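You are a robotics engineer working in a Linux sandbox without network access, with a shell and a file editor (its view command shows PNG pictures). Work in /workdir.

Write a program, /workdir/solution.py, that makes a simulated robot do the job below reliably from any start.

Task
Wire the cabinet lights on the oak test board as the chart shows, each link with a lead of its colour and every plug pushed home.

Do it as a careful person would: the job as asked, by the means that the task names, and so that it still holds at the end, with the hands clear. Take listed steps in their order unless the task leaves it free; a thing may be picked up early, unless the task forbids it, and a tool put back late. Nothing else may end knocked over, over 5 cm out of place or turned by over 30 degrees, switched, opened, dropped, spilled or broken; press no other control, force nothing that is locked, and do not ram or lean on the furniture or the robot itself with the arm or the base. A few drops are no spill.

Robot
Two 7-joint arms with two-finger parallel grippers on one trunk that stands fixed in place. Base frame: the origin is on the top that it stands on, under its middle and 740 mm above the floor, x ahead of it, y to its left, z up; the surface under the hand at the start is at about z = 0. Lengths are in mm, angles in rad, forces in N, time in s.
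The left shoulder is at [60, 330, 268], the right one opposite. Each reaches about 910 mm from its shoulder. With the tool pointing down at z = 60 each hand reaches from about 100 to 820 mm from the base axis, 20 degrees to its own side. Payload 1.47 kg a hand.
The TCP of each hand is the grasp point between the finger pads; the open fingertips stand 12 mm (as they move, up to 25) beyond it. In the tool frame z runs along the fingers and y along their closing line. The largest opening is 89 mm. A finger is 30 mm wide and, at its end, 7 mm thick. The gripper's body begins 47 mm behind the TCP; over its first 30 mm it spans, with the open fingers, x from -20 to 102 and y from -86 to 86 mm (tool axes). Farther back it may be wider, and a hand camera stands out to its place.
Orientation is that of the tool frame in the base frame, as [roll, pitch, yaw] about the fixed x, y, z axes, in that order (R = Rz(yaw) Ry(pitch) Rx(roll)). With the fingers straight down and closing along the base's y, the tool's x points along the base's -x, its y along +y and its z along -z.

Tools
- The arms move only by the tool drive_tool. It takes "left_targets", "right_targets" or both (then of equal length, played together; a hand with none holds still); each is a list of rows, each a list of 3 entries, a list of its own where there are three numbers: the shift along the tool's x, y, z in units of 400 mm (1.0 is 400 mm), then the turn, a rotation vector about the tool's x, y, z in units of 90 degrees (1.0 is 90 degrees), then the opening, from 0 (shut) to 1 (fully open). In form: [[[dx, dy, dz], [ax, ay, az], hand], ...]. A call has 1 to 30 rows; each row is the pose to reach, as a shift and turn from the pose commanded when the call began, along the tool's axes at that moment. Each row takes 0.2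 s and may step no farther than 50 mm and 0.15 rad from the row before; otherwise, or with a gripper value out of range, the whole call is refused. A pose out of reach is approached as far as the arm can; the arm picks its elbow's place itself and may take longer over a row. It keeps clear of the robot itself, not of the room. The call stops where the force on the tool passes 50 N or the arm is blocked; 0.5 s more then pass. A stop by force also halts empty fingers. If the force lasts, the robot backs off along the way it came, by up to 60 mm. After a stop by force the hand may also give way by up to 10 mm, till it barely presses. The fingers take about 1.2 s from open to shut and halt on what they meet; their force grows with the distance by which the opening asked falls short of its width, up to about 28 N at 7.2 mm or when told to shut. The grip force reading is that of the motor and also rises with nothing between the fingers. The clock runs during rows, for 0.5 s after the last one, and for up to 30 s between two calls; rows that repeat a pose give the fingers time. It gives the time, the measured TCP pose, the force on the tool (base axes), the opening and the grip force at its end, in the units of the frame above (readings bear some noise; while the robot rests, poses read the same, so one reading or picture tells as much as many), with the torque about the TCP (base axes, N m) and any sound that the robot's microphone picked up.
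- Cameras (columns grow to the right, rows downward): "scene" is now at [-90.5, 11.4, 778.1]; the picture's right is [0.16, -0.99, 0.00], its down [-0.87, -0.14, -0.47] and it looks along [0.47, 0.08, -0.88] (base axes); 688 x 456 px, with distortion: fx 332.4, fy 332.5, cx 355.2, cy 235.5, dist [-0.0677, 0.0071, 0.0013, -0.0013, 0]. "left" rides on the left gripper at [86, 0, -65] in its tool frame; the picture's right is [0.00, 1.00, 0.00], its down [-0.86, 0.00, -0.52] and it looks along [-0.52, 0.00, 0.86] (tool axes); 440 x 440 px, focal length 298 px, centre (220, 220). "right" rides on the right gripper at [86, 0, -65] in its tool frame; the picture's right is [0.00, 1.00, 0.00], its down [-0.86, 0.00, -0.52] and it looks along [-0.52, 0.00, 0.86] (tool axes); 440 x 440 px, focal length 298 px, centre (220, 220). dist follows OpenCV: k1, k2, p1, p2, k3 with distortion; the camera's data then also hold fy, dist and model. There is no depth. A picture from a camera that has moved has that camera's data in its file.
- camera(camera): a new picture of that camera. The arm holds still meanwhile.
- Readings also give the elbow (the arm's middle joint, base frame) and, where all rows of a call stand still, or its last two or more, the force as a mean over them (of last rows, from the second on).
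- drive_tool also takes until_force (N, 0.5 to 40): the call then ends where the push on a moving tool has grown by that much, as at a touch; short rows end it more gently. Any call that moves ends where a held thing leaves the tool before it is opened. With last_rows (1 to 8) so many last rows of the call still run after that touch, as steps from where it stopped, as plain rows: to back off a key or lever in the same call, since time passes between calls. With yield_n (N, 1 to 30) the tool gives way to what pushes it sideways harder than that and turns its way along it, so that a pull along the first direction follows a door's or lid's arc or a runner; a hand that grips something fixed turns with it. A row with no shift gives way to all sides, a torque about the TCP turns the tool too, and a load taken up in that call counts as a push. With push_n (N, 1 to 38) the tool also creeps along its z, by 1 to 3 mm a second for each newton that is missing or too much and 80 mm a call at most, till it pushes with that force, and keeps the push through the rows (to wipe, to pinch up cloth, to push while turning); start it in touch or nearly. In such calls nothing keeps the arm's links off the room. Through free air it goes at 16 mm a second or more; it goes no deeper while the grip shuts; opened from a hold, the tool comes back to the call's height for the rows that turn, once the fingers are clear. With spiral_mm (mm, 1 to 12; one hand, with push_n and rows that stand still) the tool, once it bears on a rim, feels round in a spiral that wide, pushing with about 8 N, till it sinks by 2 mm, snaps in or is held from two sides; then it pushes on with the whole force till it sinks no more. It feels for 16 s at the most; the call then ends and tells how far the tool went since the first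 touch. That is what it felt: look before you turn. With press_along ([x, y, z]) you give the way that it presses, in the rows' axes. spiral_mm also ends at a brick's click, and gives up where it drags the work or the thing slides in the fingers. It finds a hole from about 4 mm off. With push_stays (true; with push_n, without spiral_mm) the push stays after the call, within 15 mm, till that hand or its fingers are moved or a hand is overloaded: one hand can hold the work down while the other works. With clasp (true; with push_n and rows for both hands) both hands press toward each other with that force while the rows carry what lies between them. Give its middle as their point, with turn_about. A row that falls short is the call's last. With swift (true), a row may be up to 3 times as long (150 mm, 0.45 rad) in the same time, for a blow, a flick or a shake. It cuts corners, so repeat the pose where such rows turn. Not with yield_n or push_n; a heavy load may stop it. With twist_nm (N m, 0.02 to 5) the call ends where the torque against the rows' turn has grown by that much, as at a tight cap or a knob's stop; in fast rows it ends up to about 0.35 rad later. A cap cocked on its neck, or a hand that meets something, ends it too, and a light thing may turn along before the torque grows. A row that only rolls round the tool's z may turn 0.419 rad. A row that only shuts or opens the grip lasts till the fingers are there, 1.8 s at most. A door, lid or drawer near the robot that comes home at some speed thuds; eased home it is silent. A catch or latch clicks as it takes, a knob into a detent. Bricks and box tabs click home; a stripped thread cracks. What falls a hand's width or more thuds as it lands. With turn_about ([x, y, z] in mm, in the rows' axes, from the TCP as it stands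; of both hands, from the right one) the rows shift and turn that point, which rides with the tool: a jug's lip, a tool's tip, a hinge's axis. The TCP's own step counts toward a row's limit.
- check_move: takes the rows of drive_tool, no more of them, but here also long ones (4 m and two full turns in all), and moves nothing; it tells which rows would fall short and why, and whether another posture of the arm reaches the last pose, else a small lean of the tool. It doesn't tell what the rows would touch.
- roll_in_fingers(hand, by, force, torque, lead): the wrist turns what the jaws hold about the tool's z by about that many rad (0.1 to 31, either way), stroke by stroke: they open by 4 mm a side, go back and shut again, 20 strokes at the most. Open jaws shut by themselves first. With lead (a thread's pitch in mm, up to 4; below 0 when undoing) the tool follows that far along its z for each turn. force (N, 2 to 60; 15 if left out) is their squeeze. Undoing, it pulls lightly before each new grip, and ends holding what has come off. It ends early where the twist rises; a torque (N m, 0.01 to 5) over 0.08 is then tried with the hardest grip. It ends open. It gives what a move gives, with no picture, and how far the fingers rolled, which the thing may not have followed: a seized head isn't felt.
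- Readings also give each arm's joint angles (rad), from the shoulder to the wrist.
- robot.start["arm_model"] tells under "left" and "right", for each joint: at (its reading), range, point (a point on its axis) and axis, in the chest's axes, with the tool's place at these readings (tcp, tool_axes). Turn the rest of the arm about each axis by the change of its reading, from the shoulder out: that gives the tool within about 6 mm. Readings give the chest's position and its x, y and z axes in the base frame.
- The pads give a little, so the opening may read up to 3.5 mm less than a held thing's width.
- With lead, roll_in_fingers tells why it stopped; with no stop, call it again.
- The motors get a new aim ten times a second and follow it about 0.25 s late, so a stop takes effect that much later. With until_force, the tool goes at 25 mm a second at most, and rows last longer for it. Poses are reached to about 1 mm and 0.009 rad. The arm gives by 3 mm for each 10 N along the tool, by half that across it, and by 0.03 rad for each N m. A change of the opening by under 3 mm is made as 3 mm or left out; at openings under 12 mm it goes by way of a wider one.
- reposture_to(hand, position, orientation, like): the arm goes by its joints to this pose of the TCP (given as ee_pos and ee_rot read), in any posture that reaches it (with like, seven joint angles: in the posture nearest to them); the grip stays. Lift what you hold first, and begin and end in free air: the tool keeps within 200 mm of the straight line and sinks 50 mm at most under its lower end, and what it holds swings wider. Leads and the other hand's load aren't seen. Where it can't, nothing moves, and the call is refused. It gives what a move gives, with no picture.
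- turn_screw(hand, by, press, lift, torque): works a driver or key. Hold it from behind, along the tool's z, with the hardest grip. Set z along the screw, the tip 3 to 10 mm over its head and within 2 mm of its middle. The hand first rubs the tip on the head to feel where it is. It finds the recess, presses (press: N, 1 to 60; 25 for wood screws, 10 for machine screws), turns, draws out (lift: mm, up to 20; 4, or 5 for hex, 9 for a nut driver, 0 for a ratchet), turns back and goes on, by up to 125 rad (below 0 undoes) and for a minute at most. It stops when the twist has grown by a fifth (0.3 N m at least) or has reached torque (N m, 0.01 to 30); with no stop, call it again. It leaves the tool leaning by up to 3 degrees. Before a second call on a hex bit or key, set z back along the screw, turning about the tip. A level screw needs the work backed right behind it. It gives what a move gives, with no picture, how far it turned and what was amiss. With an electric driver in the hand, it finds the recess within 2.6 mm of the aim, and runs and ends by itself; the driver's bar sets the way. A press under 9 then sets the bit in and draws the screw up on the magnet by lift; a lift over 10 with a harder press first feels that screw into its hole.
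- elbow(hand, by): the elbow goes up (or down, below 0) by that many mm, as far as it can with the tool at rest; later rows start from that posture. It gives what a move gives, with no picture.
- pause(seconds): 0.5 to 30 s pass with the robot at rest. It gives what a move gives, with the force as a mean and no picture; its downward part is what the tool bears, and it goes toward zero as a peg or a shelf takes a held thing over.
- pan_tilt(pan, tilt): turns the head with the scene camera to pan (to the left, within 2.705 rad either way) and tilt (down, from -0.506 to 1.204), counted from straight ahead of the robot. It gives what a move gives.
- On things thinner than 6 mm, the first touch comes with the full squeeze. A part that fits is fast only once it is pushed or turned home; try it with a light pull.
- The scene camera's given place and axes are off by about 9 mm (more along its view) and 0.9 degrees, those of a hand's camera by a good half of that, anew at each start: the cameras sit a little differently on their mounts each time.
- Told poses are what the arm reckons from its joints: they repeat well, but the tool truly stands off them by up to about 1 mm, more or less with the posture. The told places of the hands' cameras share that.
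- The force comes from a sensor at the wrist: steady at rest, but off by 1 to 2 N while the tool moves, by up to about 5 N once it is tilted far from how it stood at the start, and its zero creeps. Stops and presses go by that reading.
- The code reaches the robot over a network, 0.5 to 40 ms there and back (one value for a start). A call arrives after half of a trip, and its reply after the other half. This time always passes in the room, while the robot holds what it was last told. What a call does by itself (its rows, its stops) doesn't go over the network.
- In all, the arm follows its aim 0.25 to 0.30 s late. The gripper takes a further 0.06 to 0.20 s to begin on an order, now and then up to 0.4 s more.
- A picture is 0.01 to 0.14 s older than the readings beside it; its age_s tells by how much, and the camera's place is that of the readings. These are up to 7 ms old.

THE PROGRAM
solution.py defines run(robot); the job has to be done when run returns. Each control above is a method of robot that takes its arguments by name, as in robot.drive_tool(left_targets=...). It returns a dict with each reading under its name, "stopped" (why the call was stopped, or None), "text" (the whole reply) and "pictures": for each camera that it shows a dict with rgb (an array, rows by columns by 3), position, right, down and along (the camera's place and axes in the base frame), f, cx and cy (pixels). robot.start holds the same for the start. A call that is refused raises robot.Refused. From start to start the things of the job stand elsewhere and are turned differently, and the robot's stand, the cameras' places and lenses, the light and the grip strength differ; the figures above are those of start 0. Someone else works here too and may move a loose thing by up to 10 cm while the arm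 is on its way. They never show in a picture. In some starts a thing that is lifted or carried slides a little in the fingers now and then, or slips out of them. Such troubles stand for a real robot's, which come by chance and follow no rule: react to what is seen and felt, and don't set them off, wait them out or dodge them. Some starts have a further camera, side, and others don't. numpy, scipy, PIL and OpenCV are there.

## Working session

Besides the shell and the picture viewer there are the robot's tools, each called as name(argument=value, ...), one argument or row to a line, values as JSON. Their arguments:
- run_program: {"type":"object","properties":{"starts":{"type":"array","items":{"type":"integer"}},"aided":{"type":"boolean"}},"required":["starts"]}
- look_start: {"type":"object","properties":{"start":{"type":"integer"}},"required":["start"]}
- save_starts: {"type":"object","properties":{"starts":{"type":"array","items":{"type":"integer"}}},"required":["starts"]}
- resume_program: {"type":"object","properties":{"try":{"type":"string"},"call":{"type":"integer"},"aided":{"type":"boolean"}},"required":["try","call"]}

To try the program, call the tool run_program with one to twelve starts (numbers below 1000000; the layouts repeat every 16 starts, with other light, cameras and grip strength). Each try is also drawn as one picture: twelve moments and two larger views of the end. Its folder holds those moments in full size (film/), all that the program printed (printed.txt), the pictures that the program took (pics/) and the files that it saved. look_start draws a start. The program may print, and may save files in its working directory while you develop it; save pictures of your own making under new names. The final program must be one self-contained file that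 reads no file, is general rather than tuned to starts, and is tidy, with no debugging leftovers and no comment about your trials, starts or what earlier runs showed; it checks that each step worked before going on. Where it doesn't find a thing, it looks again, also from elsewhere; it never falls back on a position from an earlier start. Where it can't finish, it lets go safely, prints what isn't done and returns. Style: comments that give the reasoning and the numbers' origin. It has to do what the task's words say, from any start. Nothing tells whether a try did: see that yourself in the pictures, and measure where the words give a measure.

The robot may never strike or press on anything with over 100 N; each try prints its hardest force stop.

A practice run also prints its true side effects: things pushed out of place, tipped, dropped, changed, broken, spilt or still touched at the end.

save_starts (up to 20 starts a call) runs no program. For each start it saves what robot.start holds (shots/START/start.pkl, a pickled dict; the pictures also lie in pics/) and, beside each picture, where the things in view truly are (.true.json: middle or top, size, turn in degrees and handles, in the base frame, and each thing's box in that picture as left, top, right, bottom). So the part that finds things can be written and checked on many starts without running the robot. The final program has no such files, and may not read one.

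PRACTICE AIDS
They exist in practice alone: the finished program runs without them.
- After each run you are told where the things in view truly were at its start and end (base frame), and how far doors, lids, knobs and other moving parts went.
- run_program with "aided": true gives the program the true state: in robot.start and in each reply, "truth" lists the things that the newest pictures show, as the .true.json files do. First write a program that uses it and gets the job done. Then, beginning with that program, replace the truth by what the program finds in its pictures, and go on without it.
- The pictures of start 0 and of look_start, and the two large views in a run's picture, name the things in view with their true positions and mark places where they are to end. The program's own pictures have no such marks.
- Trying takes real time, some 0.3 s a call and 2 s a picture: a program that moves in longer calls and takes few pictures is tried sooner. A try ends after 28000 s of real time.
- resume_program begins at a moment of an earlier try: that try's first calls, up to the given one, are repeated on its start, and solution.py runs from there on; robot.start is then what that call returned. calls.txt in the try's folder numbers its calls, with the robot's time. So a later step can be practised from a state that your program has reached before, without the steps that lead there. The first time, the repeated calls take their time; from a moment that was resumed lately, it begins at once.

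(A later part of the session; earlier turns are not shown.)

```bash
cd /workdir; ls; wc -l src/*; cat build.sh; cat src/p1_base.py src/p2_board.py
```

```text
build.sh
pics
runs
shots
solution.py
src
start0
tmp
   86 src/dev.py
   21 src/e1.py
   25 src/e2.py
   24 src/e3.py
   29 src/e4.py
   17 src/e5.py
   22 src/e6.py
   59 src/explib.py
  207 src/p1_base.py
  111 src/p2_board.py
  195 src/p3_leads.py
  279 src/p4_plan.py
  153 src/p5_arms.py
  355 src/p6_job.py
 1583 total
#!/bin/sh
# usage: build.sh final | dev [held]
cd /workdir
cat src/p[1-6]_*.py > solution.py
if [ "$1" = dev ]; then echo "DEV_HELD = ${2:-0}" >> solution.py; cat src/dev.py >> solution.py; fi
python3 -c "import ast;ast.parse(open('solution.py').read())" && wc -l solution.py
import itertools

import cv2
import numpy as np
from scipy.ndimage import gaussian_filter1d, map_coordinates, maximum_filter
from scipy.optimize import least_squares, minimize
from scipy.spatial.transform import Rotation

# ---------------------------------------------------------------------------
# The job and the things (lengths in mm, angles in rad, forces in N)
# ---------------------------------------------------------------------------

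# The chart's rows: socket, colour of the lead, socket.
CHART = (
    ("SENSOR OUT", "yellow", "DIMMER SENSOR"),
    ("DRIVER OUT", "red", "DIMMER IN"),
    ("DIMMER OUT", "red", "SPLITTER IN"),
    ("SPLITTER 1", "black", "HOB IN"),
    ("SPLITTER 2", "black", "SINK IN"),
    ("SPLITTER 3", "black", "WINDOW IN"),
)
COLOURS = ("yellow", "red", "black")

# The board's own frame: u leads from the modules' common front into them, v
# along the board to the left. These sizes were triangulated in close pictures.
SOCKET_V = {
    "SENSOR OUT": 404.0, "DRIVER OUT": 269.0, "DIMMER SENSOR": 175.0,
    "DIMMER IN": 129.0, "DIMMER OUT": 83.0, "HOB IN": 0.0, "SPLITTER IN": -85.0,
    "SPLITTER 1": -129.0, "SPLITTER 2": -173.0, "SPLITTER 3": -217.0,
    "WINDOW IN": -304.0, "SINK IN": -405.0,
}
SOCKET_COLOUR = {name: colour for a, colour, b in CHART for name in (a, b)}
SOCKET_Z = 36.0
DIMMER_V, SPLITTER_V, BOARD_V = (60.0, 198.0), (-242.0, -62.0), (-455.0, 448.0)
BOARD_TOP, MODULE_TOP, MODULE_DEPTH = 18.0, 58.0, 64.0
BOARD_LIP = 4.0                   # the oak stands out so far before the modules

# A plug: tapered sleeve, round body, pin. Its place is the middle of its body.
BODY_RADIUS = 6.5
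BODY_HALF = 14.0
SLEEVE_END = 24.0                 # the cord begins so far behind the middle
PIN_LENGTH = {"yellow": 14.0, "red": 10.0, "black": 14.0}
PIN_RADIUS = {"yellow": 1.75, "red": 2.75, "black": 1.75}
CORD_RADIUS = 2.0
CORD_LENGTH = 390.0               # from sleeve to sleeve


# ---------------------------------------------------------------------------
# Small geometry
# ---------------------------------------------------------------------------

def heading(yaw):
    """Level unit vectors along a yaw and to the left of it."""
    c, s = np.cos(yaw), np.sin(yaw)
    return np.array([c, s]), np.array([-s, c])


def wrap(angle):
    return (angle + np.pi) % (2 * np.pi) - np.pi


def at_height(xy, z):
    xy = np.asarray(xy, float)
    return np.concatenate([xy, np.broadcast_to(z, xy.shape[:-1])[..., None]], -1)


def tool_axes(yaw=0.0, tilt=0.0):
    """Fingers down and the camera towards the yaw; a tilt swings the fingertips that way too."""
    return Rotation.from_euler("ZYX", [yaw, -tilt, np.pi]).as_matrix()


def fingertip(opening):
    """How far the fingertips stand beyond the TCP: they swing on 55 mm links."""
    return np.sqrt(55.0 ** 2 - (opening / 2 - 9.0) ** 2) - 30.0


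def sample(image, uv):
    """Bilinear look-up at (column, row) positions; 0 outside the image."""
    return map_coordinates(image, [uv[..., 1], uv[..., 0]], order=1)


# ---------------------------------------------------------------------------
# The hand cameras
# ---------------------------------------------------------------------------

# The nominal mount in the tool frame, from the robot's description.
MOUNT_PLACE = np.array([86.0, 0.0, -65.0])
MOUNT_AXES = (Rotation.from_euler("y", -0.5435).as_matrix()
              @ np.array([[0.0, -1, 0], [1, 0, 0], [0, 0, 1]]))

# Straight stretches of a finger's outline: from, to, outward, number of points.
# In tool axes, y counted from the pad's face and z from the fingertip.
FINGER_EDGES = (
    ((16.1, 3.0, -1.7), (16.1, 6.0, -1.7), (0, 0, 1), 4),
    ((16.1, 7.0, -4.5), (16.1, 7.0, -16.5), (0, 1, 0), 8),
    ((9.5, 0.2, -0.45), (-10.5, 0.2, -0.45), (0, -1, 0), 10),
    ((-14.5, 0.2, -7.5), (-14.5, 0.2, -35.5), (0, -1, 0), 12),
)
# Boxes that hold a finger and its links, in the same measure: x, y, z ranges.
FINGER_BOXES = (
    ((-17, 17), (-1, 8), (-45, 1)),
    ((-16, 16), (0, 14), (-50, -17)),
    ((-18, 18), (3, 26), (-75, -38)),
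    ((-18, 18), (10, 60), (-75, -52)),
)


def on_finger(points, opening, side):
    return (points + [0, opening / 2, fingertip(opening)]) * [1, side, 1]


class View:
    """A picture with its camera's place and axes in some frame."""

    def __init__(self, rgb, place, axes, lens):
        self.rgb = np.asarray(rgb, np.float32)
        self.place, self.axes, self.lens = place, axes, lens
        self.free = np.ones(self.rgb.shape[:2], np.float32)   # 0 on the fingers

    def project(self, points):
        f, cx, cy = self.lens
        q = (np.asarray(points, float) - self.place) @ self.axes
        return q[..., :2] / np.maximum(q[..., 2:], 1.0) * f + [cx - 0.5, cy - 0.5]

    def look_up(self, points):
        """Colours at a grid of points, and whether each is in free view."""
        uv = self.project(points).astype(np.float32)
        rgb = cv2.remap(self.rgb, uv, None, cv2.INTER_LINEAR, borderMode=cv2.BORDER_REPLICATE)
        return rgb, cv2.remap(self.free, uv, None, cv2.INTER_LINEAR) > 0.99

    def at_level(self, points, z):
        """Where the lines of sight through these points meet the height z."""
        way = np.asarray(points, float) - self.place
        return (self.place + way * (z - self.place[2]) / way[..., 2:])[..., :2]


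def mount_pose(error):
    """The camera in the tool frame, given its shift and turn off the nominal."""
    return MOUNT_PLACE + error[:3], MOUNT_AXES @ Rotation.from_rotvec(error[3:6]).as_matrix()


def finger_outline(opening, error, lens):
    """Pixels along both fingers' outlines, with their outward normals."""
    points, ahead, outside = [], [], []
    for side, (a, b, out, count) in itertools.product((1, -1), FINGER_EDGES):
        line = np.linspace(a, b, count)
        points.append(on_finger(line, opening, side))
        ahead.append(on_finger(line + 0.01 * np.subtract(b, a), opening, side))
        outside.append(on_finger(line + 0.1 * np.array(out), opening, side))
    view = View(np.zeros((1, 1, 3)), *mount_pose(error), lens)
    p, q, o = (view.project(np.vstack(v)) for v in (points, ahead, outside))
    normal = (q - p)[:, ::-1] * [1, -1]
    normal *= np.sign(((o - p) * normal).sum(1))[:, None]
    return p, normal / np.linalg.norm(normal, axis=1)[:, None]


def fit_mount(shots, lens):
    """Find how a hand camera really sits, from its black fingers' outlines.

    shots holds (rgb, opening) pairs. Gives the mount's error (shift, turn, and
    by how many pixels blur eats into the fingers) and the share of the outline
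    that agrees with it.
    """
    shots = [(np.asarray(rgb, np.float32).max(2), opening) for rgb, opening in shots]

    # A shift of up to 20 mm first, by the brightness step across the outline.
    steps = np.arange(-20.0, 20.1)
    shifts = np.array(list(itertools.product(steps, steps, steps[::4]))) @ MOUNT_AXES.T
    contrast = np.zeros(len(shifts))
    for grey, opening in shots:
        soft = cv2.GaussianBlur(np.minimum(grey, 90), (0, 0), 1.5)
        points = np.vstack([on_finger(np.linspace(a, b, n // 2), opening, side)
                            for side in (1, -1) for a, b, _, n in FINGER_EDGES])
        normal = finger_outline(opening, np.zeros(6), lens)[1][::2]
        uv = View(grey, MOUNT_PLACE, MOUNT_AXES, lens).project(points - shifts[:, None])
        contrast += (sample(soft, uv + 3 * normal) - sample(soft, uv - 3 * normal)).sum(1)
    error = np.r_[shifts[contrast.argmax()], np.zeros(4)]

    def misfit(e, seen):
        off = []
        for (_, opening), (edge, sharp) in zip(shots, seen):
            p, normal = finger_outline(opening, e, lens)
            off.append((((edge - p) * normal).sum(1) + e[6])[sharp])
        return np.concatenate(off + [e[:3] / 10, e[3:6] / 0.01, e[6:]])

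    for reach in (6, 3, 2):
        across = np.arange(-reach - 4, reach + 4.1, 0.25)
        seen = []
        for grey, opening in shots:
            p, normal = finger_outline(opening, error, lens)
            profile = sample(grey, p[:, None] + normal[:, None] * across[:, None])
            rise = gaussian_filter1d(profile, 4, axis=1, order=1)
            rise = (rise * (np.roll(profile, 12, 1) < 70))[:, 16:-16]
            seen.append((p + normal * across[16:-16][rise.argmax(1), None], rise.max(1) > 1.5))
        error = least_squares(misfit, error, args=(seen,), loss="soft_l1", f_scale=0.4).x
    agreeing = (np.abs(misfit(error, seen)[:-7]) < 1.0).sum()
    return error, agreeing / sum(len(edge) for edge, _ in seen)


def finger_mask(opening, error, lens, shape):
    """1 where the picture is free of the hand's own fingers."""
    free = np.ones(shape, np.float32)
    view = View(np.zeros((1, 1, 3)), *mount_pose(error), lens)
    for side, box in itertools.product((1, -1), FINGER_BOXES):
        corners = on_finger(np.array(list(itertools.product(*box)), float), opening, side)
        cv2.fillConvexPoly(free, cv2.convexHull(view.project(corners).round().astype(np.int32)), 0)
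    return cv2.erode(free, np.ones((3, 3)))


# ---------------------------------------------------------------------------
# Finding the board and its sockets
# ---------------------------------------------------------------------------

class Board:
    """The board's place: the origin of its frame in the base frame, and its yaw."""

    def __init__(self, origin, yaw):
        self.origin, self.yaw = np.asarray(origin, float), float(yaw)
        self.into, self.along = heading(self.yaw)

    def point(self, u, v):
        return self.origin + np.multiply.outer(u, self.into) + np.multiply.outer(v, self.along)

    def uv(self, xy):
        offset = np.asarray(xy)[..., :2] - self.origin
        return offset @ self.into, offset @ self.along

    def socket(self, name):
        return self.point(0.0, SOCKET_V[name])

    def covers(self, xy, margin=0.0):
        """Whether points lie on the board or behind it."""
        u, v = self.uv(xy)
        return (u > -BOARD_LIP - margin) & (v > BOARD_V[0] - margin) & (v < BOARD_V[1] + margin)


def find_board(views):
    """Place the board by its blue dimmer and green splitter; None if not seen.

    The chart shows the same colours, but never as two such blocks in a row
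    with bare oak before them.
    """
    probes = []
    for view in views:
        r, g, b = np.moveaxis(cv2.GaussianBlur(view.rgb, (0, 0), 1.5), 2, 0)
        light = r + g + b + 30
        blue = np.clip((b - r) / light / 0.12, 0, 1) * (b > g)
        green = np.clip((g - np.maximum(r, b)) / light / 0.08, 0, 1)
        for tint, (v0, v1) in ((blue, DIMMER_V), (green, SPLITTER_V)):
            run = np.linspace(v0 + 5, v1 - 5, 10)
            inside = ([(u, v, MODULE_TOP) for u in (6, 25, MODULE_DEPTH - 5) for v in run]
                      + [(0, v, BOARD_TOP + 8) for v in run])
            outside = ([(u, v, z) for u, z in ((-BOARD_LIP, 8), (-25, 0)) for v in run]
                       + [(u, v, MODULE_TOP) for u in (5, 20, 35, 50) for v in (v0 - 9, v1 + 9)]
                       + [(0, v, z) for z in (28, 38, 48) for v in (v0 - 6, v1 + 6)])
            probes.append((view, tint * view.free, np.array(inside), np.array(outside)))

    def fit(origins, yaw):
        """The share of the two blocks that is seen in its colour, 0 to 1."""
        into, along = heading(yaw)
        shares = []
        for view, tint, *groups in probes:
            within, around = (
                sample(tint, view.project(at_height(
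                    origins[:, None] + g[:, :1] * into + g[:, 1:2] * along, g[:, 2]))).mean(1)
                for g in groups)
            shares.append(within - around)
        return np.reshape(shares, (len(views), 2, -1)).max(0).mean(0)

    origins = np.array(list(itertools.product(np.arange(380.0, 660, 9), np.arange(-260.0, 260, 9))))
    tries = [(fit(origins, yaw), yaw) for yaw in np.arange(-0.3, 0.31, 0.05)]
    shares, yaw = max(tries, key=lambda t: t[0].max())
    first = np.r_[origins[shares.argmax()], yaw * 200]
    best = minimize(lambda p: -fit(p[None, :2], p[2] / 200)[0], first, method="Nelder-Mead",
                    options={"initial_simplex": first + np.vstack([np.zeros(3), 5 * np.eye(3)])})
    return Board(best.x[:2], best.x[2] / 200) if -best.fun > 0.5 else None


def find_socket(view, board, name, reach):
    """A socket's place on the table's plan, sought within reach of the board's.

    It shows as a black hole with something lighter all round it: its metal rim.
    """
    step, hole = 0.25, PIN_RADIUS[SOCKET_COLOUR[name]]
    half = int((reach + 5) / step)
    dz, dv = np.mgrid[-half:half + 1, -half:half + 1] * step
    face = at_height(board.point(0 * dv, SOCKET_V[name] + dv), SOCKET_Z + dz)
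    rgb, free = view.look_up(face)
    grey = np.sqrt(rgb.mean(2) + 4)
    ky, kx = np.mgrid[-18:19, -18:19] * step
    radius, sector = np.hypot(kx, ky), np.floor(np.arctan2(ky, kx) / (np.pi / 3)) % 6

    def mean_over(mask):
        return cv2.filter2D(grey, -1, (mask / mask.sum()).astype(np.float32))

    rim = np.array([mean_over((np.abs(radius - hole - 0.8) < 0.4) & (sector == k)) for k in range(6)])
    score = (rim.min(0) + rim.mean(0)) / 2 - mean_over(radius < hole - 0.3)
    usable = (np.hypot(dv, dz) <= reach) & (cv2.erode(free.astype(np.uint8), np.ones((37, 37))) > 0)
    score = np.where(usable, score, 0)
    peak = np.unravel_index(score.argmax(), score.shape)
    off_peak = np.hypot(dv - dv[peak], dz - dz[peak])
    if score[peak] < 0.35 or not usable[off_peak < 1.0].all():
        return None
    weight = np.maximum(score - 0.7 * score[peak], 0) * (off_peak < 2.5)
    return view.at_level(np.average(face.reshape(-1, 3), 0, weight.ravel()), SOCKET_Z)


def fit_board(board, sightings):
    """The board's place that suits (socket, place) sightings best, and each one's miss."""
    v = np.array([SOCKET_V[name] for name, _ in sightings])
    seen = np.array([place for _, place in sightings])

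    def miss(p):
        return (Board(p[:2], p[2]).point(0 * v, v) - seen).ravel()

    p = least_squares(miss, np.r_[board.origin, board.yaw], x_scale=[1, 1, 0.003],
                      loss="soft_l1", f_scale=1.0).x
    return Board(p[:2], p[2]), np.hypot(*miss(p).reshape(-1, 2).T)
```

```bash
cd /workdir; cat src/p3_leads.py
```

```text
# ---------------------------------------------------------------------------
# Finding plugs and cords
# ---------------------------------------------------------------------------

def paint(view, board):
    """Give a view its tints: how much of each lead's colour every pixel holds.

    Each pixel is set against the bare wood around it, which takes out the
    light and the camera's cast. Against wood, red plastic keeps its red but
    loses 0.65 of its green, and yellow has 0.6 less blue than green. Black
    keeps a fifth of the light, or in its gleams at least loses the wood's
    warmth; shadows keep more than half of both.
    """
    height, width = view.free.shape
    f, cx, cy = view.lens
    rows, columns = np.mgrid[:height, :width] + 0.5
    rays = np.stack([(columns - cx) / f, (rows - cy) / f, np.ones_like(rows)], -1) @ view.axes.T
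    rays[..., 2] = np.minimum(rays[..., 2], -0.05)
    on_table = (view.free > 0) & ~board.covers(view.at_level(view.place + rays, 0.0), 3.0)
    if on_table.sum() < 500:
        on_table = view.free > 0
    wood = np.where(on_table[..., None], view.rgb, np.median(view.rgb[on_table], 0))
    wood = cv2.resize(wood, None, fx=0.25, fy=0.25, interpolation=cv2.INTER_AREA).astype(np.uint8)
    window = int(80.0 * f / view.place[2] / 4) | 1       # 80 mm: six plugs wide
    wood = cv2.resize(cv2.medianBlur(wood, window), (width, height)).astype(np.float32)
    rgb = cv2.GaussianBlur(view.rgb, (0, 0), 0.6)
    r, g, b = np.moveaxis(rgb / (wood + 1), 2, 0)
    warmth = (rgb[..., 0] - rgb[..., 2]) / np.maximum(wood[..., 0] - wood[..., 2], 25)
    red, yellow = (r - g - 0.05) / 0.55, (g - b - 0.05) / 0.45
    black = np.maximum((0.6 - np.maximum(r, g)) / 0.34,
                       np.minimum((0.47 - warmth) / 0.26, (0.9 - r) / 0.2))
    black = np.minimum(black, 1) - 2 * np.maximum(red, 0) - 2 * np.maximum(yellow, 0)
    view.tints = {name: np.clip(tint, 0, 1) * view.free
                  for name, tint in (("red", red), ("yellow", yellow), ("black", black))}
    view.board = board
    return view


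def patch(along, across):
    """Points in a plug's own frame, mirrored about its axis."""
    return np.array([(s, side * t) for s in along for t in across for side in (1, -1)], float)


# Where a plug seen from above shows its colour and where it doesn't, with weights.
PLUG_PATTERN = (
    (patch(np.arange(-12, 13, 3), (1.5, 4.0, 5.5)), 1.0),     # body
    (patch(np.arange(-31, -15, 3), (0.7,)), 0.35),            # sleeve and cord
    (patch(np.arange(-12, 13, 3), (8.5, 10.5)), -0.5),        # beside the body
    (patch(np.arange(-28, -17, 3), (5.5, 7.0)), -0.2),        # beside the sleeve
    (patch((16.5, 18.5, 21), (4.0, 6.0)), -0.3),              # beside the pin
    (patch(np.arange(23, 39, 3), (0.7,)), -0.35),             # the pin's tip and beyond
)
PATTERN_POINTS = np.vstack([points for points, _ in PLUG_PATTERN])
PATTERN_WEIGHTS = np.concatenate([np.full(len(p), w / len(p)) for p, w in PLUG_PATTERN])
PATTERN_BODY = len(PLUG_PATTERN[0][0])


class Plug:
    """A plug lying on the table: its colour, middle and the yaw of its pin."""

    def __init__(self, colour, xy, yaw, score=0.0):
        self.colour, self.xy, self.yaw, self.score = colour, np.asarray(xy, float), wrap(yaw), score

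    def point(self, along, across=0.0):
        ahead, left = heading(self.yaw)
        return self.xy + np.multiply.outer(along, ahead) + np.multiply.outer(across, left)


def plug_scores(view, colour, poses):
    """How well a plug at each (x, y, yaw) suits the picture: 1.35 at best."""
    c, s = np.cos(poses[:, 2:]), np.sin(poses[:, 2:])
    along, across = PATTERN_POINTS.T
    xy = np.stack([poses[:, :1] + c * along - s * across, poses[:, 1:2] + s * along + c * across], -1)
    tint = sample(view.tints[colour], view.project(at_height(xy, BODY_RADIUS))) * ~view.board.covers(xy, 5.0)
    # A gap in the body tells more against a plug than a cord beside it does.
    gap = 1 - tint[:, :PATTERN_BODY].mean(1)
    return tint @ PATTERN_WEIGHTS - gap


def fit_plug(view, colour, xy, yaws):
    """The plug that suits the picture best within some 8 mm of a place."""
    steps = np.arange(-6.0, 6.1, 3)
    poses = np.array(list(itertools.product(xy[0] + steps, xy[1] + steps, yaws)))
    for shift, turn in ((1.5, 0.08), (0.7, 0.04), (0.3, 0.015), (0, 0)):
        scores = plug_scores(view, colour, poses)
        best = poses[scores.argmax()]
        poses = best + np.array(list(itertools.product((-2, -1, 0, 1, 2), repeat=3))) * [shift, shift, turn]
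    return Plug(colour, best[:2], best[2], scores.max())


def find_plugs(view, board, colour):
    """All loose plugs of a colour that a picture shows whole."""
    x, y = np.meshgrid(np.arange(60.0, 640, 1.5), np.arange(-640.0, 640, 1.5), indexing="ij")
    grid = np.stack([x, y], -1)
    tint = sample(view.tints[colour], view.project(at_height(grid, BODY_RADIUS)))
    # Only a plug's body fills a disc 10 mm wide; a cord fills half of it.
    disc = cv2.getStructuringElement(cv2.MORPH_ELLIPSE, (7, 7)).astype(np.float32)
    filled = cv2.GaussianBlur(cv2.filter2D(tint, -1, disc / disc.sum()), (0, 0), 2.5)
    peaks = (filled > 0.55) & (filled == maximum_filter(filled, 7)) & ~board.covers(grid, 4.0)
    plugs = [fit_plug(view, colour, xy, np.arange(-np.pi, np.pi, np.pi / 12)) for xy in grid[peaks]]
    outline = np.array([-30.0, -14, -14, 14, 14, 26]), np.array([0.0, 9, -9, 9, -9, 0])
    return [plug for plug in plugs if plug.score > 0.3
            and sample(view.free, view.project(at_height(plug.point(*outline), BODY_RADIUS))).min() > 0.9]


def distinct(plugs):
    """The best of each group of sightings that overlap, best first."""
    kept = []
    for plug in sorted(plugs, key=lambda p: -p.score):
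        spine = plug.point(np.array([-10.0, 0, 10]))
        if all(np.linalg.norm(spine[:, None] - other.point(np.array([-10.0, 0, 10])), axis=2).min() > 8
               for other in kept):
            kept.append(plug)
    return kept


def tints_at(views, points):
    """Every colour's tint at some points, each from the nearest view that shows it.

    The last entry is 1 where no view does.
    """
    found = np.zeros((len(COLOURS),) + points.shape[:-1])
    nearest = np.full(points.shape[:-1], np.inf)
    for view in views:
        uv = view.project(points)
        distance = np.linalg.norm(points - view.place, axis=-1)
        better = (sample(view.free, uv) > 0.99) & (distance < nearest)
        nearest[better] = distance[better]
        found[:, better] = [sample(view.tints[colour], uv[better]) for colour in COLOURS]
    return dict(zip(COLOURS + ("unseen",), [*found, np.isinf(nearest) * 1.0]))


def socket_filled(views, board, name):
    """Whether a plug's body stands out of a socket; None if that isn't in view."""
    u, v = np.meshgrid(np.arange(-27.0, -11, 3), np.arange(-4.0, 4.1, 2))
    tints = tints_at(views, at_height(board.point(u, SOCKET_V[name] + v), SOCKET_Z))
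    return None if tints["unseen"].mean() > 0.2 else bool(tints[SOCKET_COLOUR[name]].mean() > 0.5)


class Trace:
    """The likeliest ways that a cord takes from a plug, to beyond its middle.

    A beam search: every step costs for the colour it lacks and for its bend,
    so that a way keeps straight on where cords cross.
    """
    STEP, BEAM = 4.0, 250
    TURNS = np.array([-0.45, -0.3, -0.18, -0.08, 0, 0.08, 0.18, 0.3, 0.45])

    def __init__(self, views, plug, z):
        ways = np.array([[*plug.point(-SLEEVE_END, t), plug.yaw + np.pi + a, 0.0, 0]
                         for t in (-3, -1.5, 0, 1.5, 3) for a in (-0.1, 0, 0.1)])
        self.steps = [ways]                  # rows of x, y, heading, cost, parent
        for step in range(1, int((CORD_LENGTH / 2 + 40) / self.STEP)):
            parent = np.repeat(np.arange(len(ways)), len(self.TURNS))
            turn = np.tile(self.TURNS, len(ways))
            way = ways[parent, 2] + turn
            xy = ways[parent, :2] + self.STEP * heading(way)[0].T
            tints = tints_at(views, at_height(xy, sag(z, step * self.STEP)))
            hidden = np.max([t for name, t in tints.items() if name != plug.colour], 0)
            seen = np.maximum(np.minimum(tints[plug.colour] * 1.6, 1), 0.7 * hidden)
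            seen *= ~views[0].board.covers(xy, 3.0)
            cost = ways[parent, 3] + 1 - seen + 6 * turn ** 2
            order = np.argsort(cost)
            cells = np.round(np.c_[xy / 2.0, wrap(way) / 0.2]) @ [1e6, 1e3, 1]
            keep = order[np.sort(np.unique(cells[order], return_index=True)[1])[:self.BEAM]]
            ways = np.c_[xy, way, cost, parent][keep]
            self.steps.append(ways)

    def path(self, step, index):
        points = []
        for ways in self.steps[step::-1]:
            points.append(ways[index, :2])
            index = int(ways[index, 4])
        return np.array(points[::-1])

    def join(self, other):
        """The cost and the course of the best cord from this plug to another."""
        half = int(CORD_LENGTH / 2 / self.STEP)
        mine, best = self.steps[half], (np.inf,)
        for step in range(half - 8, len(other.steps)):
            theirs = other.steps[step]
            gap = np.linalg.norm(mine[:, None, :2] - theirs[:, :2], axis=2)
            kink = wrap(mine[:, None, 2] - theirs[:, 2] - np.pi)
            cost = (mine[:, None, 3] + theirs[:, 3] + gap / 2 + 6 * kink ** 2
                    + ((step - half) * self.STEP / 15) ** 2)
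            best = min(best, (cost.min(), step, *np.unravel_index(cost.argmin(), cost.shape)))
        cost, step, i, j = best
        return cost, np.vstack([self.path(half, i), other.path(step, j)[::-1]])


def sag(z, run):
    """A cord's height so far behind a plug at height z: it is down within 90 mm."""
    return CORD_RADIUS + (z - CORD_RADIUS) * (1 + np.cos(np.pi * np.minimum(run / 90.0, 1))) / 2
```

```bash
cd /workdir; cat src/p4_plan.py src/p5_arms.py
```

```text
# ---------------------------------------------------------------------------
# Which plug is which, and which goes in next
# ---------------------------------------------------------------------------

class End:
    """One end of a lead: where its plug was last seen, and its socket once it is in."""

    def __init__(self, plug):
        self.colour, self.plug = plug.colour, plug
        self.other = self.socket = None
        self.cord = None          # its course, from this end on
        self.setbacks = 0
        self.parked = False
        self.pinned = False       # the fingers have found something lying over its plug


def pairings(items):
    """All ways to split some items into pairs."""
    if not items:
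        yield []
    for k in range(1, len(items)):
        for rest in pairings(items[1:k] + items[k + 1:]):
            yield [(items[0], items[k])] + rest


def cords_between(views, plugs, heights):
    """For each two plugs, the cost and the course of a cord between them."""
    traces = [Trace(views, plug, z) for plug, z in zip(plugs, heights)]
    cords = {}
    for a, b in itertools.combinations(range(len(plugs)), 2):
        cost, course = traces[a].join(traces[b])
        cost = min(cost, 35.0)    # beyond that no cord was seen at all
        cords[a, b], cords[b, a] = (cost, course), (cost, course[::-1])
    return cords


def unlike_abreast(a, b):
    """How far two plugs are from lying side by side, pointing the same way."""
    along, across = heading(a.yaw + wrap(b.yaw - a.yaw) / 2) @ (b.xy - a.xy)
    return 3 * np.log1p(np.array([along / 3, (abs(across) - 60) / 3, wrap(b.yaw - a.yaw) / 0.04]) ** 2).sum()


def pair_up(views, plugs):
    """Join the plugs of one colour into leads, and give their ends.

    Where two cords meet at a shallow angle, a picture can't tell whether they
    cross or only touch. It then counts that a lead laid out folded in two has
    its plugs abreast, as far apart as its bend is wide: some 60 mm.
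    """
    cords = cords_between(views, plugs, [BODY_RADIUS] * len(plugs))

    def cost(a, b):
        return cords[a, b][0] + unlike_abreast(plugs[a], plugs[b])

    ends = [End(plug) for plug in plugs]
    for a, b in min(pairings(list(range(len(plugs)))), key=lambda ps: sum(cost(*p) for p in ps)):
        ends[a].other, ends[b].other = ends[b], ends[a]
        ends[a].cord, ends[b].cord = cords[a, b][1], cords[b, a][1]
    return ends


def follow(views, ends, found):
    """Tell which of the plugs found is which loose end, all of one colour.

    A plug that lies as it lay is the same plug. Of those that have moved, the
    nearer is the likelier, and the cords have their say.
    """
    loose = [end for end in ends if end.socket is None]
    plugged = [end for end in ends if end.socket]
    cords = cords_between(views, found + [end.plug for end in plugged],
                          [BODY_RADIUS] * len(found) + [SOCKET_Z] * len(plugged))

    def unlikely(end, plug):
        moved = np.linalg.norm(plug.xy - end.plug.xy) + 20 * abs(wrap(plug.yaw - end.plug.yaw))
        return 6 * np.log1p((moved / 8) ** 2) - 60 * plug.score

    single = {(end, k): unlikely(end, plug) for end in loose for k, plug in enumerate(found)}
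    fixed = {end: len(found) + k for k, end in enumerate(plugged)}

    def cost(index):
        return (sum(single[end, index[end]] for end in loose)
                + sum(cords[index[end], index[end.other]][0] for end in ends) / 2)

    index = min(({**fixed, **dict(zip(loose, choice))}
                 for choice in itertools.permutations(range(len(found)), len(loose))), key=cost)
    for end in loose:
        end.plug = found[index[end]]
    for end in ends:
        end.cord = cords[index[end], index[end.other]][1]


def wirings(ends):
    """Every way to give the ends their sockets that suits the chart and what is plugged."""
    per_colour = []
    for colour in COLOURS:
        links = [(a, b) for a, c, b in CHART if c == colour]
        mine = [end for end in ends if end.colour == colour]
        firsts = [end for end in mine if mine.index(end) < mine.index(end.other)]
        options = []
        for order in itertools.permutations(links):
            for turned in itertools.product(*((link, link[::-1]) for link in order)):
                wiring = {}
                for end, (a, b) in zip(firsts, turned):
                    wiring[end], wiring[end.other] = a, b
                if all(end.socket in (None, wiring[end]) for end in mine):
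                    options.append(wiring)
        per_colour.append(options)
    return [{**a, **b, **c} for a, b, c in itertools.product(*per_colour)]


def distance_to_course(points, course):
    """How far each point is from a line of straight pieces."""
    start, run = course[:-1], np.diff(course, axis=0)
    offset = np.asarray(points)[..., None, :] - start
    share = np.clip((offset * run).sum(-1) / np.maximum((run ** 2).sum(-1), 1e-6), 0, 1)
    return np.linalg.norm(offset - share[..., None] * run, axis=-1).min(-1)


def best_wiring(board, ends):
    """The sockets that the ends reach by the shortest ways sideways.

    A long way drags a cord through the other leads. Counting the squares keeps
    the leads, and the two legs of each, in their order from left to right.
    """
    v = {end: board.uv(end.plug.xy)[1] for end in ends}
    return min(wirings(ends), key=lambda wiring: sum((v[end] - SOCKET_V[wiring[end]]) ** 2 for end in ends))


def harm(board, ends, end, socket):
    """How badly plugging an end in now would bury or sweep each other loose plug, 0 to 1.

    Its cord will run straight out of the socket, and from there to its bend.
    """
    leg = np.vstack([end.plug.xy, end.cord[:len(end.cord) * 2 // 5]])
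    lay = np.vstack([board.point(np.array([0.0, -85.0]), SOCKET_V[socket]), leg[-1]])
    swept = np.vstack([lay, leg[::-1]]).astype(np.float32)
    harms = {}
    for other in ends:
        if other is not end and other.socket is None:
            xy = other.plug.point(GRIP_AT)
            buried = np.clip((40 - distance_to_course(xy, lay)) / 20, 0, 1)
            passed = cv2.pointPolygonTest(swept, tuple(xy.tolist()), True) > 2 * BODY_RADIUS
            harms[other] = max(buried, 0.7 * passed)
    return harms


def folded(board, end, socket):
    """Where a loose end lies out of the way: beside its plugged partner, as the cord's bend wants it.

    45 mm to the side leaves room for the fingers between any two sockets.
    """
    v = SOCKET_V[end.other.socket]
    return Plug(end.colour, board.point(-48.0, v + 45.0 * np.sign(SOCKET_V[socket] - v)), board.yaw)


def next_move(board, ends, hindered):
    """The end to take next, its socket, and a place to park it if it isn't to go in yet.

    The move that harms the other loose plugs least comes first: waiting only
    lessens the harm of the rest. Some links cross, so two ends can each be in
    the other's way; the one whose partner is in already then steps aside.
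    """
    wiring = best_wiring(board, ends)
    harms = {end: harm(board, ends, end, wiring[end]) for end in ends if end.socket is None}

    def trouble(end):
        return hindered[end] + 0.3 * end.setbacks

    def way(end):
        return abs(board.uv(end.plug.xy)[1] - SOCKET_V[wiring[end]])

    moves = [(sum(harms[end].values()) + trouble(end) + way(end) / 1000, end, None) for end in harms]
    for end in harms:
        spot = end.other.socket and not end.parked and folded(board, end, wiring[end])
        if spot and np.linalg.norm(spot.xy - end.plug.xy) > 20:
            in_way = [other for other in harms if harms[other].get(end, 0) > 0.3]
            moves += [(sum(harms[other].values()) - harms[other][end] + way(other) / 1000 + trouble(end) + 0.3,
                       end, spot) for other in in_way]
    _, end, spot = min(moves, key=lambda move: move[0])
    return end, wiring[end], spot


# ---------------------------------------------------------------------------
# Room for the fingers
# ---------------------------------------------------------------------------

FINGER_HALF = 16.0                # half a finger's width
FINGER_REACH = 25.0               # the tips stand so far beyond the TCP when nearly shut
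# A finger's thickness at some heights over its tip, from its outline in a picture.
FINGER_HEIGHTS, FINGER_THICKNESS = (0, 18, 20, 40, 47, 58), (7, 7, 11, 11, 16, 25)
# Gripped so far behind its middle, a plug goes home with the fingers 5 mm off the module.
GRIP_AT = -7.0
BODY_OPENING, CORD_OPENING = 23.0, 16.0
WRIST_TURN = 2.1                  # the last joint's 3.05, less the arm's own yaw of up to 0.9
HANGING = 60.0                    # so much of a plugged cord is too high for a fingertip to pass over


class Grip:
    """A place for the fingers on a lead: the TCP, the yaw and the opening to come with."""

    def __init__(self, xy, yaw, opening, along):
        self.xy, self.yaw, self.opening = np.asarray(xy, float), wrap(yaw), opening
        self.along = along            # how far ahead of the plug's middle
        # The wrist can't turn all the way round, so it may take the lead the other way about.
        self.backwards = abs(self.yaw) > WRIST_TURN
        self.hand_yaw = wrap(self.yaw + np.pi * self.backwards)

    def points(self, along, across):
        ahead, left = heading(self.yaw)
        return self.xy + np.multiply.outer(along, ahead) + np.multiply.outer(across, left)

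    def count_within(self, points, half):
        """How many points lie along the fingers, up to half a width off the middle."""
        along, across = heading(self.yaw) @ (points - self.xy).T
        return int(((np.abs(along) < FINGER_HALF + CORD_RADIUS) & (np.abs(across) < half)).sum())


def body_grip(plug, along=GRIP_AT, askew=0.0):
    """Fingers that come askew open wider, and turn the plug their way as they shut."""
    return Grip(plug.point(along), plug.yaw + askew, BODY_OPENING + 2 * BODY_HALF * abs(np.sin(askew)), along)


def cord_grips(plug, cord):
    """Grips on the sleeve and on the cord up to its middle."""
    course = np.vstack([plug.point(np.arange(-4.0, -SLEEVE_END, -Trace.STEP)), cord[:len(cord) // 2]])
    grips = []
    for k in range(7, len(course) - 3):
        dx, dy = course[k - 3] - course[k + 3]
        grips.append(Grip(course[k - 3:k + 4].mean(0), np.arctan2(dy, dx), CORD_OPENING, -4.0 - k * Trace.STEP))
    return grips


def blocked(board, ends, grip):
    """Whether the fingers would meet the board, a module, or a plug that is in or its hanging cord."""
    def outline(z):
        half = grip.opening / 2 + np.interp(z, FINGER_HEIGHTS, FINGER_THICKNESS)
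        along, across = np.meshgrid(np.linspace(-FINGER_HALF, FINGER_HALF, 7), np.linspace(-half, half, 13))
        return grip.points(along.ravel(), across.ravel())

    if board.covers(outline(BOARD_TOP), 2.0).any() or board.covers(outline(MODULE_TOP), 2.0 - BOARD_LIP).any():
        return True
    u, v = board.uv(outline(SOCKET_Z + BODY_RADIUS))
    for end in ends:
        if end.socket:
            if ((u > -BODY_HALF - SLEEVE_END) & (np.abs(v - SOCKET_V[end.socket]) < BODY_RADIUS + 2.5)).any():
                return True
            # A cord that only grazes a finger's back is brushed aside.
            if grip.count_within(end.cord[:int(HANGING / Trace.STEP)], grip.opening / 2 + FINGER_THICKNESS[0]):
                return True
    return False


def clutter(views, board, ends, end, grip, margin=1.0):
    """Roughly how many mm² of other leads lie where the fingers come down, or between them."""
    half = grip.opening / 2 + FINGER_THICKNESS[0] + margin
    along, across = np.meshgrid(np.arange(-FINGER_HALF - margin, FINGER_HALF + margin, 1.5),
                                np.arange(-half, half, 1.5))
    xy = grip.points(along.ravel(), across.ravel())
    xy = xy[~board.covers(xy, 8.0)]                       # the board's shadow is no cord
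    own = np.minimum(distance_to_course(xy, end.plug.point(np.array([-BODY_HALF, 22.0]))) - BODY_RADIUS,
                     distance_to_course(xy, end.cord[:len(end.cord) // 2]) - CORD_RADIUS) < 4.0
    tints = tints_at(views, at_height(xy[~own], CORD_RADIUS))
    seen = 1.5 ** 2 * (np.max([tints[colour] for colour in COLOURS], 0) > 0.55).sum()
    # The traces also tell of cords that run along the lead itself.
    others = [o for o in ends if o is not end]
    cords = np.vstack([o.cord[:len(o.cord) // 2] for o in others])
    plugs = np.vstack([o.plug.point(np.arange(-SLEEVE_END, BODY_HALF + 10, Trace.STEP)) for o in others])
    traced = Trace.STEP * (2 * CORD_RADIUS * grip.count_within(cords, half + CORD_RADIUS)
                           + 2 * BODY_RADIUS * grip.count_within(plugs, half + BODY_RADIUS - 2))
    return max(seen, traced)


def lies_by_plug(ends, end, grip):
    """Whether a finger would come down on the body of another loose plug."""
    return any(grip.count_within(o.plug.point(np.arange(-BODY_HALF, BODY_HALF + 1, 4)),
                                 grip.opening / 2 + FINGER_THICKNESS[0] + BODY_RADIUS - 1)
               for o in ends if o is not end and o.socket is None)


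# ---------------------------------------------------------------------------
# The arms
# ---------------------------------------------------------------------------

class Setback(Exception):
    """A step didn't come off; the table has to be looked at again."""


class Arms:
    """The robot, with its latest readings and the sounds heard."""

    def __init__(self, robot):
        self.robot, self.readings, self.seated = robot, robot.start, 0
        self.hands = Hand(self, "left"), Hand(self, "right")

    def call(self, control, **arguments):
        """Use a control, and listen: a plug snaps as it goes home and pops as it comes out."""
        try:
            reply = getattr(self.robot, control)(**arguments)
        except self.robot.Refused as refusal:
            raise Setback(f"{control} was refused: {refusal}")
        for line in reply["text"].splitlines():
            if line.startswith("heard"):
                self.seated += line.count("snap") - line.count("pop")
        return reply

    def drive(self, courses, **options):
        """Play each hand's list of poses together. Gives why it stopped, or None."""
        count = max(len(poses) for poses in courses.values())
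        for first in range(0, count, 30):
            rows = {hand.name + "_targets": hand.rows([poses[min(k, len(poses) - 1)]
                                                       for k in range(first, min(first + 30, count))])
                    for hand, poses in courses.items()}
            self.readings = self.call("drive_tool", **rows, **options)
            if self.readings["stopped"]:
                return self.readings["stopped"]
        return None

    def travel(self, routes, step=45.0):
        """Take the hands through free air, each along its (place, axes) waypoints."""
        for _ in range(2):
            stopped = self.drive({hand: hand.course(route, step) for hand, route in routes.items()})
            routes = {hand: route[-1:] for hand, route in routes.items() if not hand.is_at(*route[-1])}
            if not routes:
                return
            if stopped:
                break
        raise Setback(f"a hand didn't arrive ({stopped or 'out of reach'})")

    def set_fingers(self, hands, opening):
        for hand in hands:
            hand.asked = opening
        self.drive({hand: [(hand.place, hand.axes)] for hand in hands})


class Hand:
    """One arm with its gripper and its camera."""
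    WIDEST = 89.0

    def __init__(self, arms, name):
        self.arms, self.name = arms, name
        self.side = 1 if name == "left" else -1
        self.asked = self.WIDEST  # the opening that the next rows ask for
        self.mount = None         # how its camera really sits
        self.board = None         # the board as this arm and camera reckon it

    def reading(self, name):
        return np.array(self.arms.readings[f"{self.name}_{name}"], float)

    @property
    def place(self):
        return self.reading("ee_pos")

    @property
    def axes(self):
        return Rotation.from_euler("xyz", self.reading("ee_rot")).as_matrix()

    @property
    def opening(self):
        return float(self.reading("opening"))

    @property
    def joints(self):
        return self.reading("joint angles")

    def is_at(self, place, axes):
        return (np.linalg.norm(self.place - place) < 3.0
                and Rotation.from_matrix(self.axes.T @ axes).magnitude() < 0.03)

    def course(self, route, step):
        """Poses at most a step and 0.13 rad apart, from here through the waypoints."""
        poses = [(self.place, self.axes)]
        for place, axes in route:
            start, before = poses[-1]
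            turn = Rotation.from_matrix(before.T @ axes).as_rotvec()
            count = int(max(np.linalg.norm(place - start) / step, np.linalg.norm(turn) / 0.13)) + 1
            poses += [(start + (place - start) * share, before @ Rotation.from_rotvec(turn * share).as_matrix())
                      for share in np.arange(1, count + 1) / count]
        return poses[1:]

    def rows(self, poses):
        here, axes = self.place, self.axes
        return [[(axes.T @ (place - here) / 400).tolist(),
                 (Rotation.from_matrix(axes.T @ turned).as_rotvec() / (np.pi / 2)).tolist(),
                 self.asked / self.WIDEST] for place, turned in poses]

    def travel(self, *route, step=45.0):
        self.arms.travel({self: list(route)}, step)

    def reaches(self, *route):
        """Whether the arm can follow these waypoints from here."""
        return "short" not in self.arms.call("check_move", **{self.name + "_targets": self.rows(route)})["text"]

    def take_posture(self, place, axes, joints):
        """Go to a pose by the joints, in the posture nearest to some angles."""
        self.arms.readings = self.arms.call(
            "reposture_to", hand=self.name, position=list(map(float, place)),
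            orientation=Rotation.from_matrix(axes).as_euler("xyz").tolist(), like=list(joints))

    def set_fingers(self, opening):
        self.arms.set_fingers([self], opening)

    def feel(self, poses, force):
        """Go through poses till something is touched. Gives whether it was."""
        return self.arms.drive({self: poses}, until_force=force) is not None

    def push(self, force, **options):
        """Press towards the camera's side for 2 s, or as long as a spiral takes."""
        self.arms.drive({self: [(self.place, self.axes)] * 10}, push_n=force, press_along=[1, 0, 0], **options)

    def picture(self):
        picture = self.arms.call("camera", camera=self.name)["pictures"][self.name]
        axes = np.stack([picture["right"], picture["down"], picture["along"]], 1)
        return View(picture["rgb"], np.array(picture["position"], float), axes,
                    (picture["f"], picture["cx"], picture["cy"]))

    def calibrate(self, shots):
        """Fit the camera's mount to (picture, opening) pairs, the last taken here."""
        told = shots[-1][0]
        error, agreeing = fit_mount([(view.rgb, opening) for view, opening in shots], told.lens)
        place, axes = mount_pose(error)
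        self.mount = error, told.axes.T @ (self.place + self.axes @ place - told.place), MOUNT_AXES.T @ axes
        return agreeing

    def look(self):
        """A picture with the camera's true pose, and the fingers masked."""
        view = self.picture()
        error, shift, turn = self.mount
        view.place, view.axes = view.place + view.axes @ shift, view.axes @ turn
        view.free = finger_mask(self.opening, error, view.lens, view.free.shape)
        return view
```

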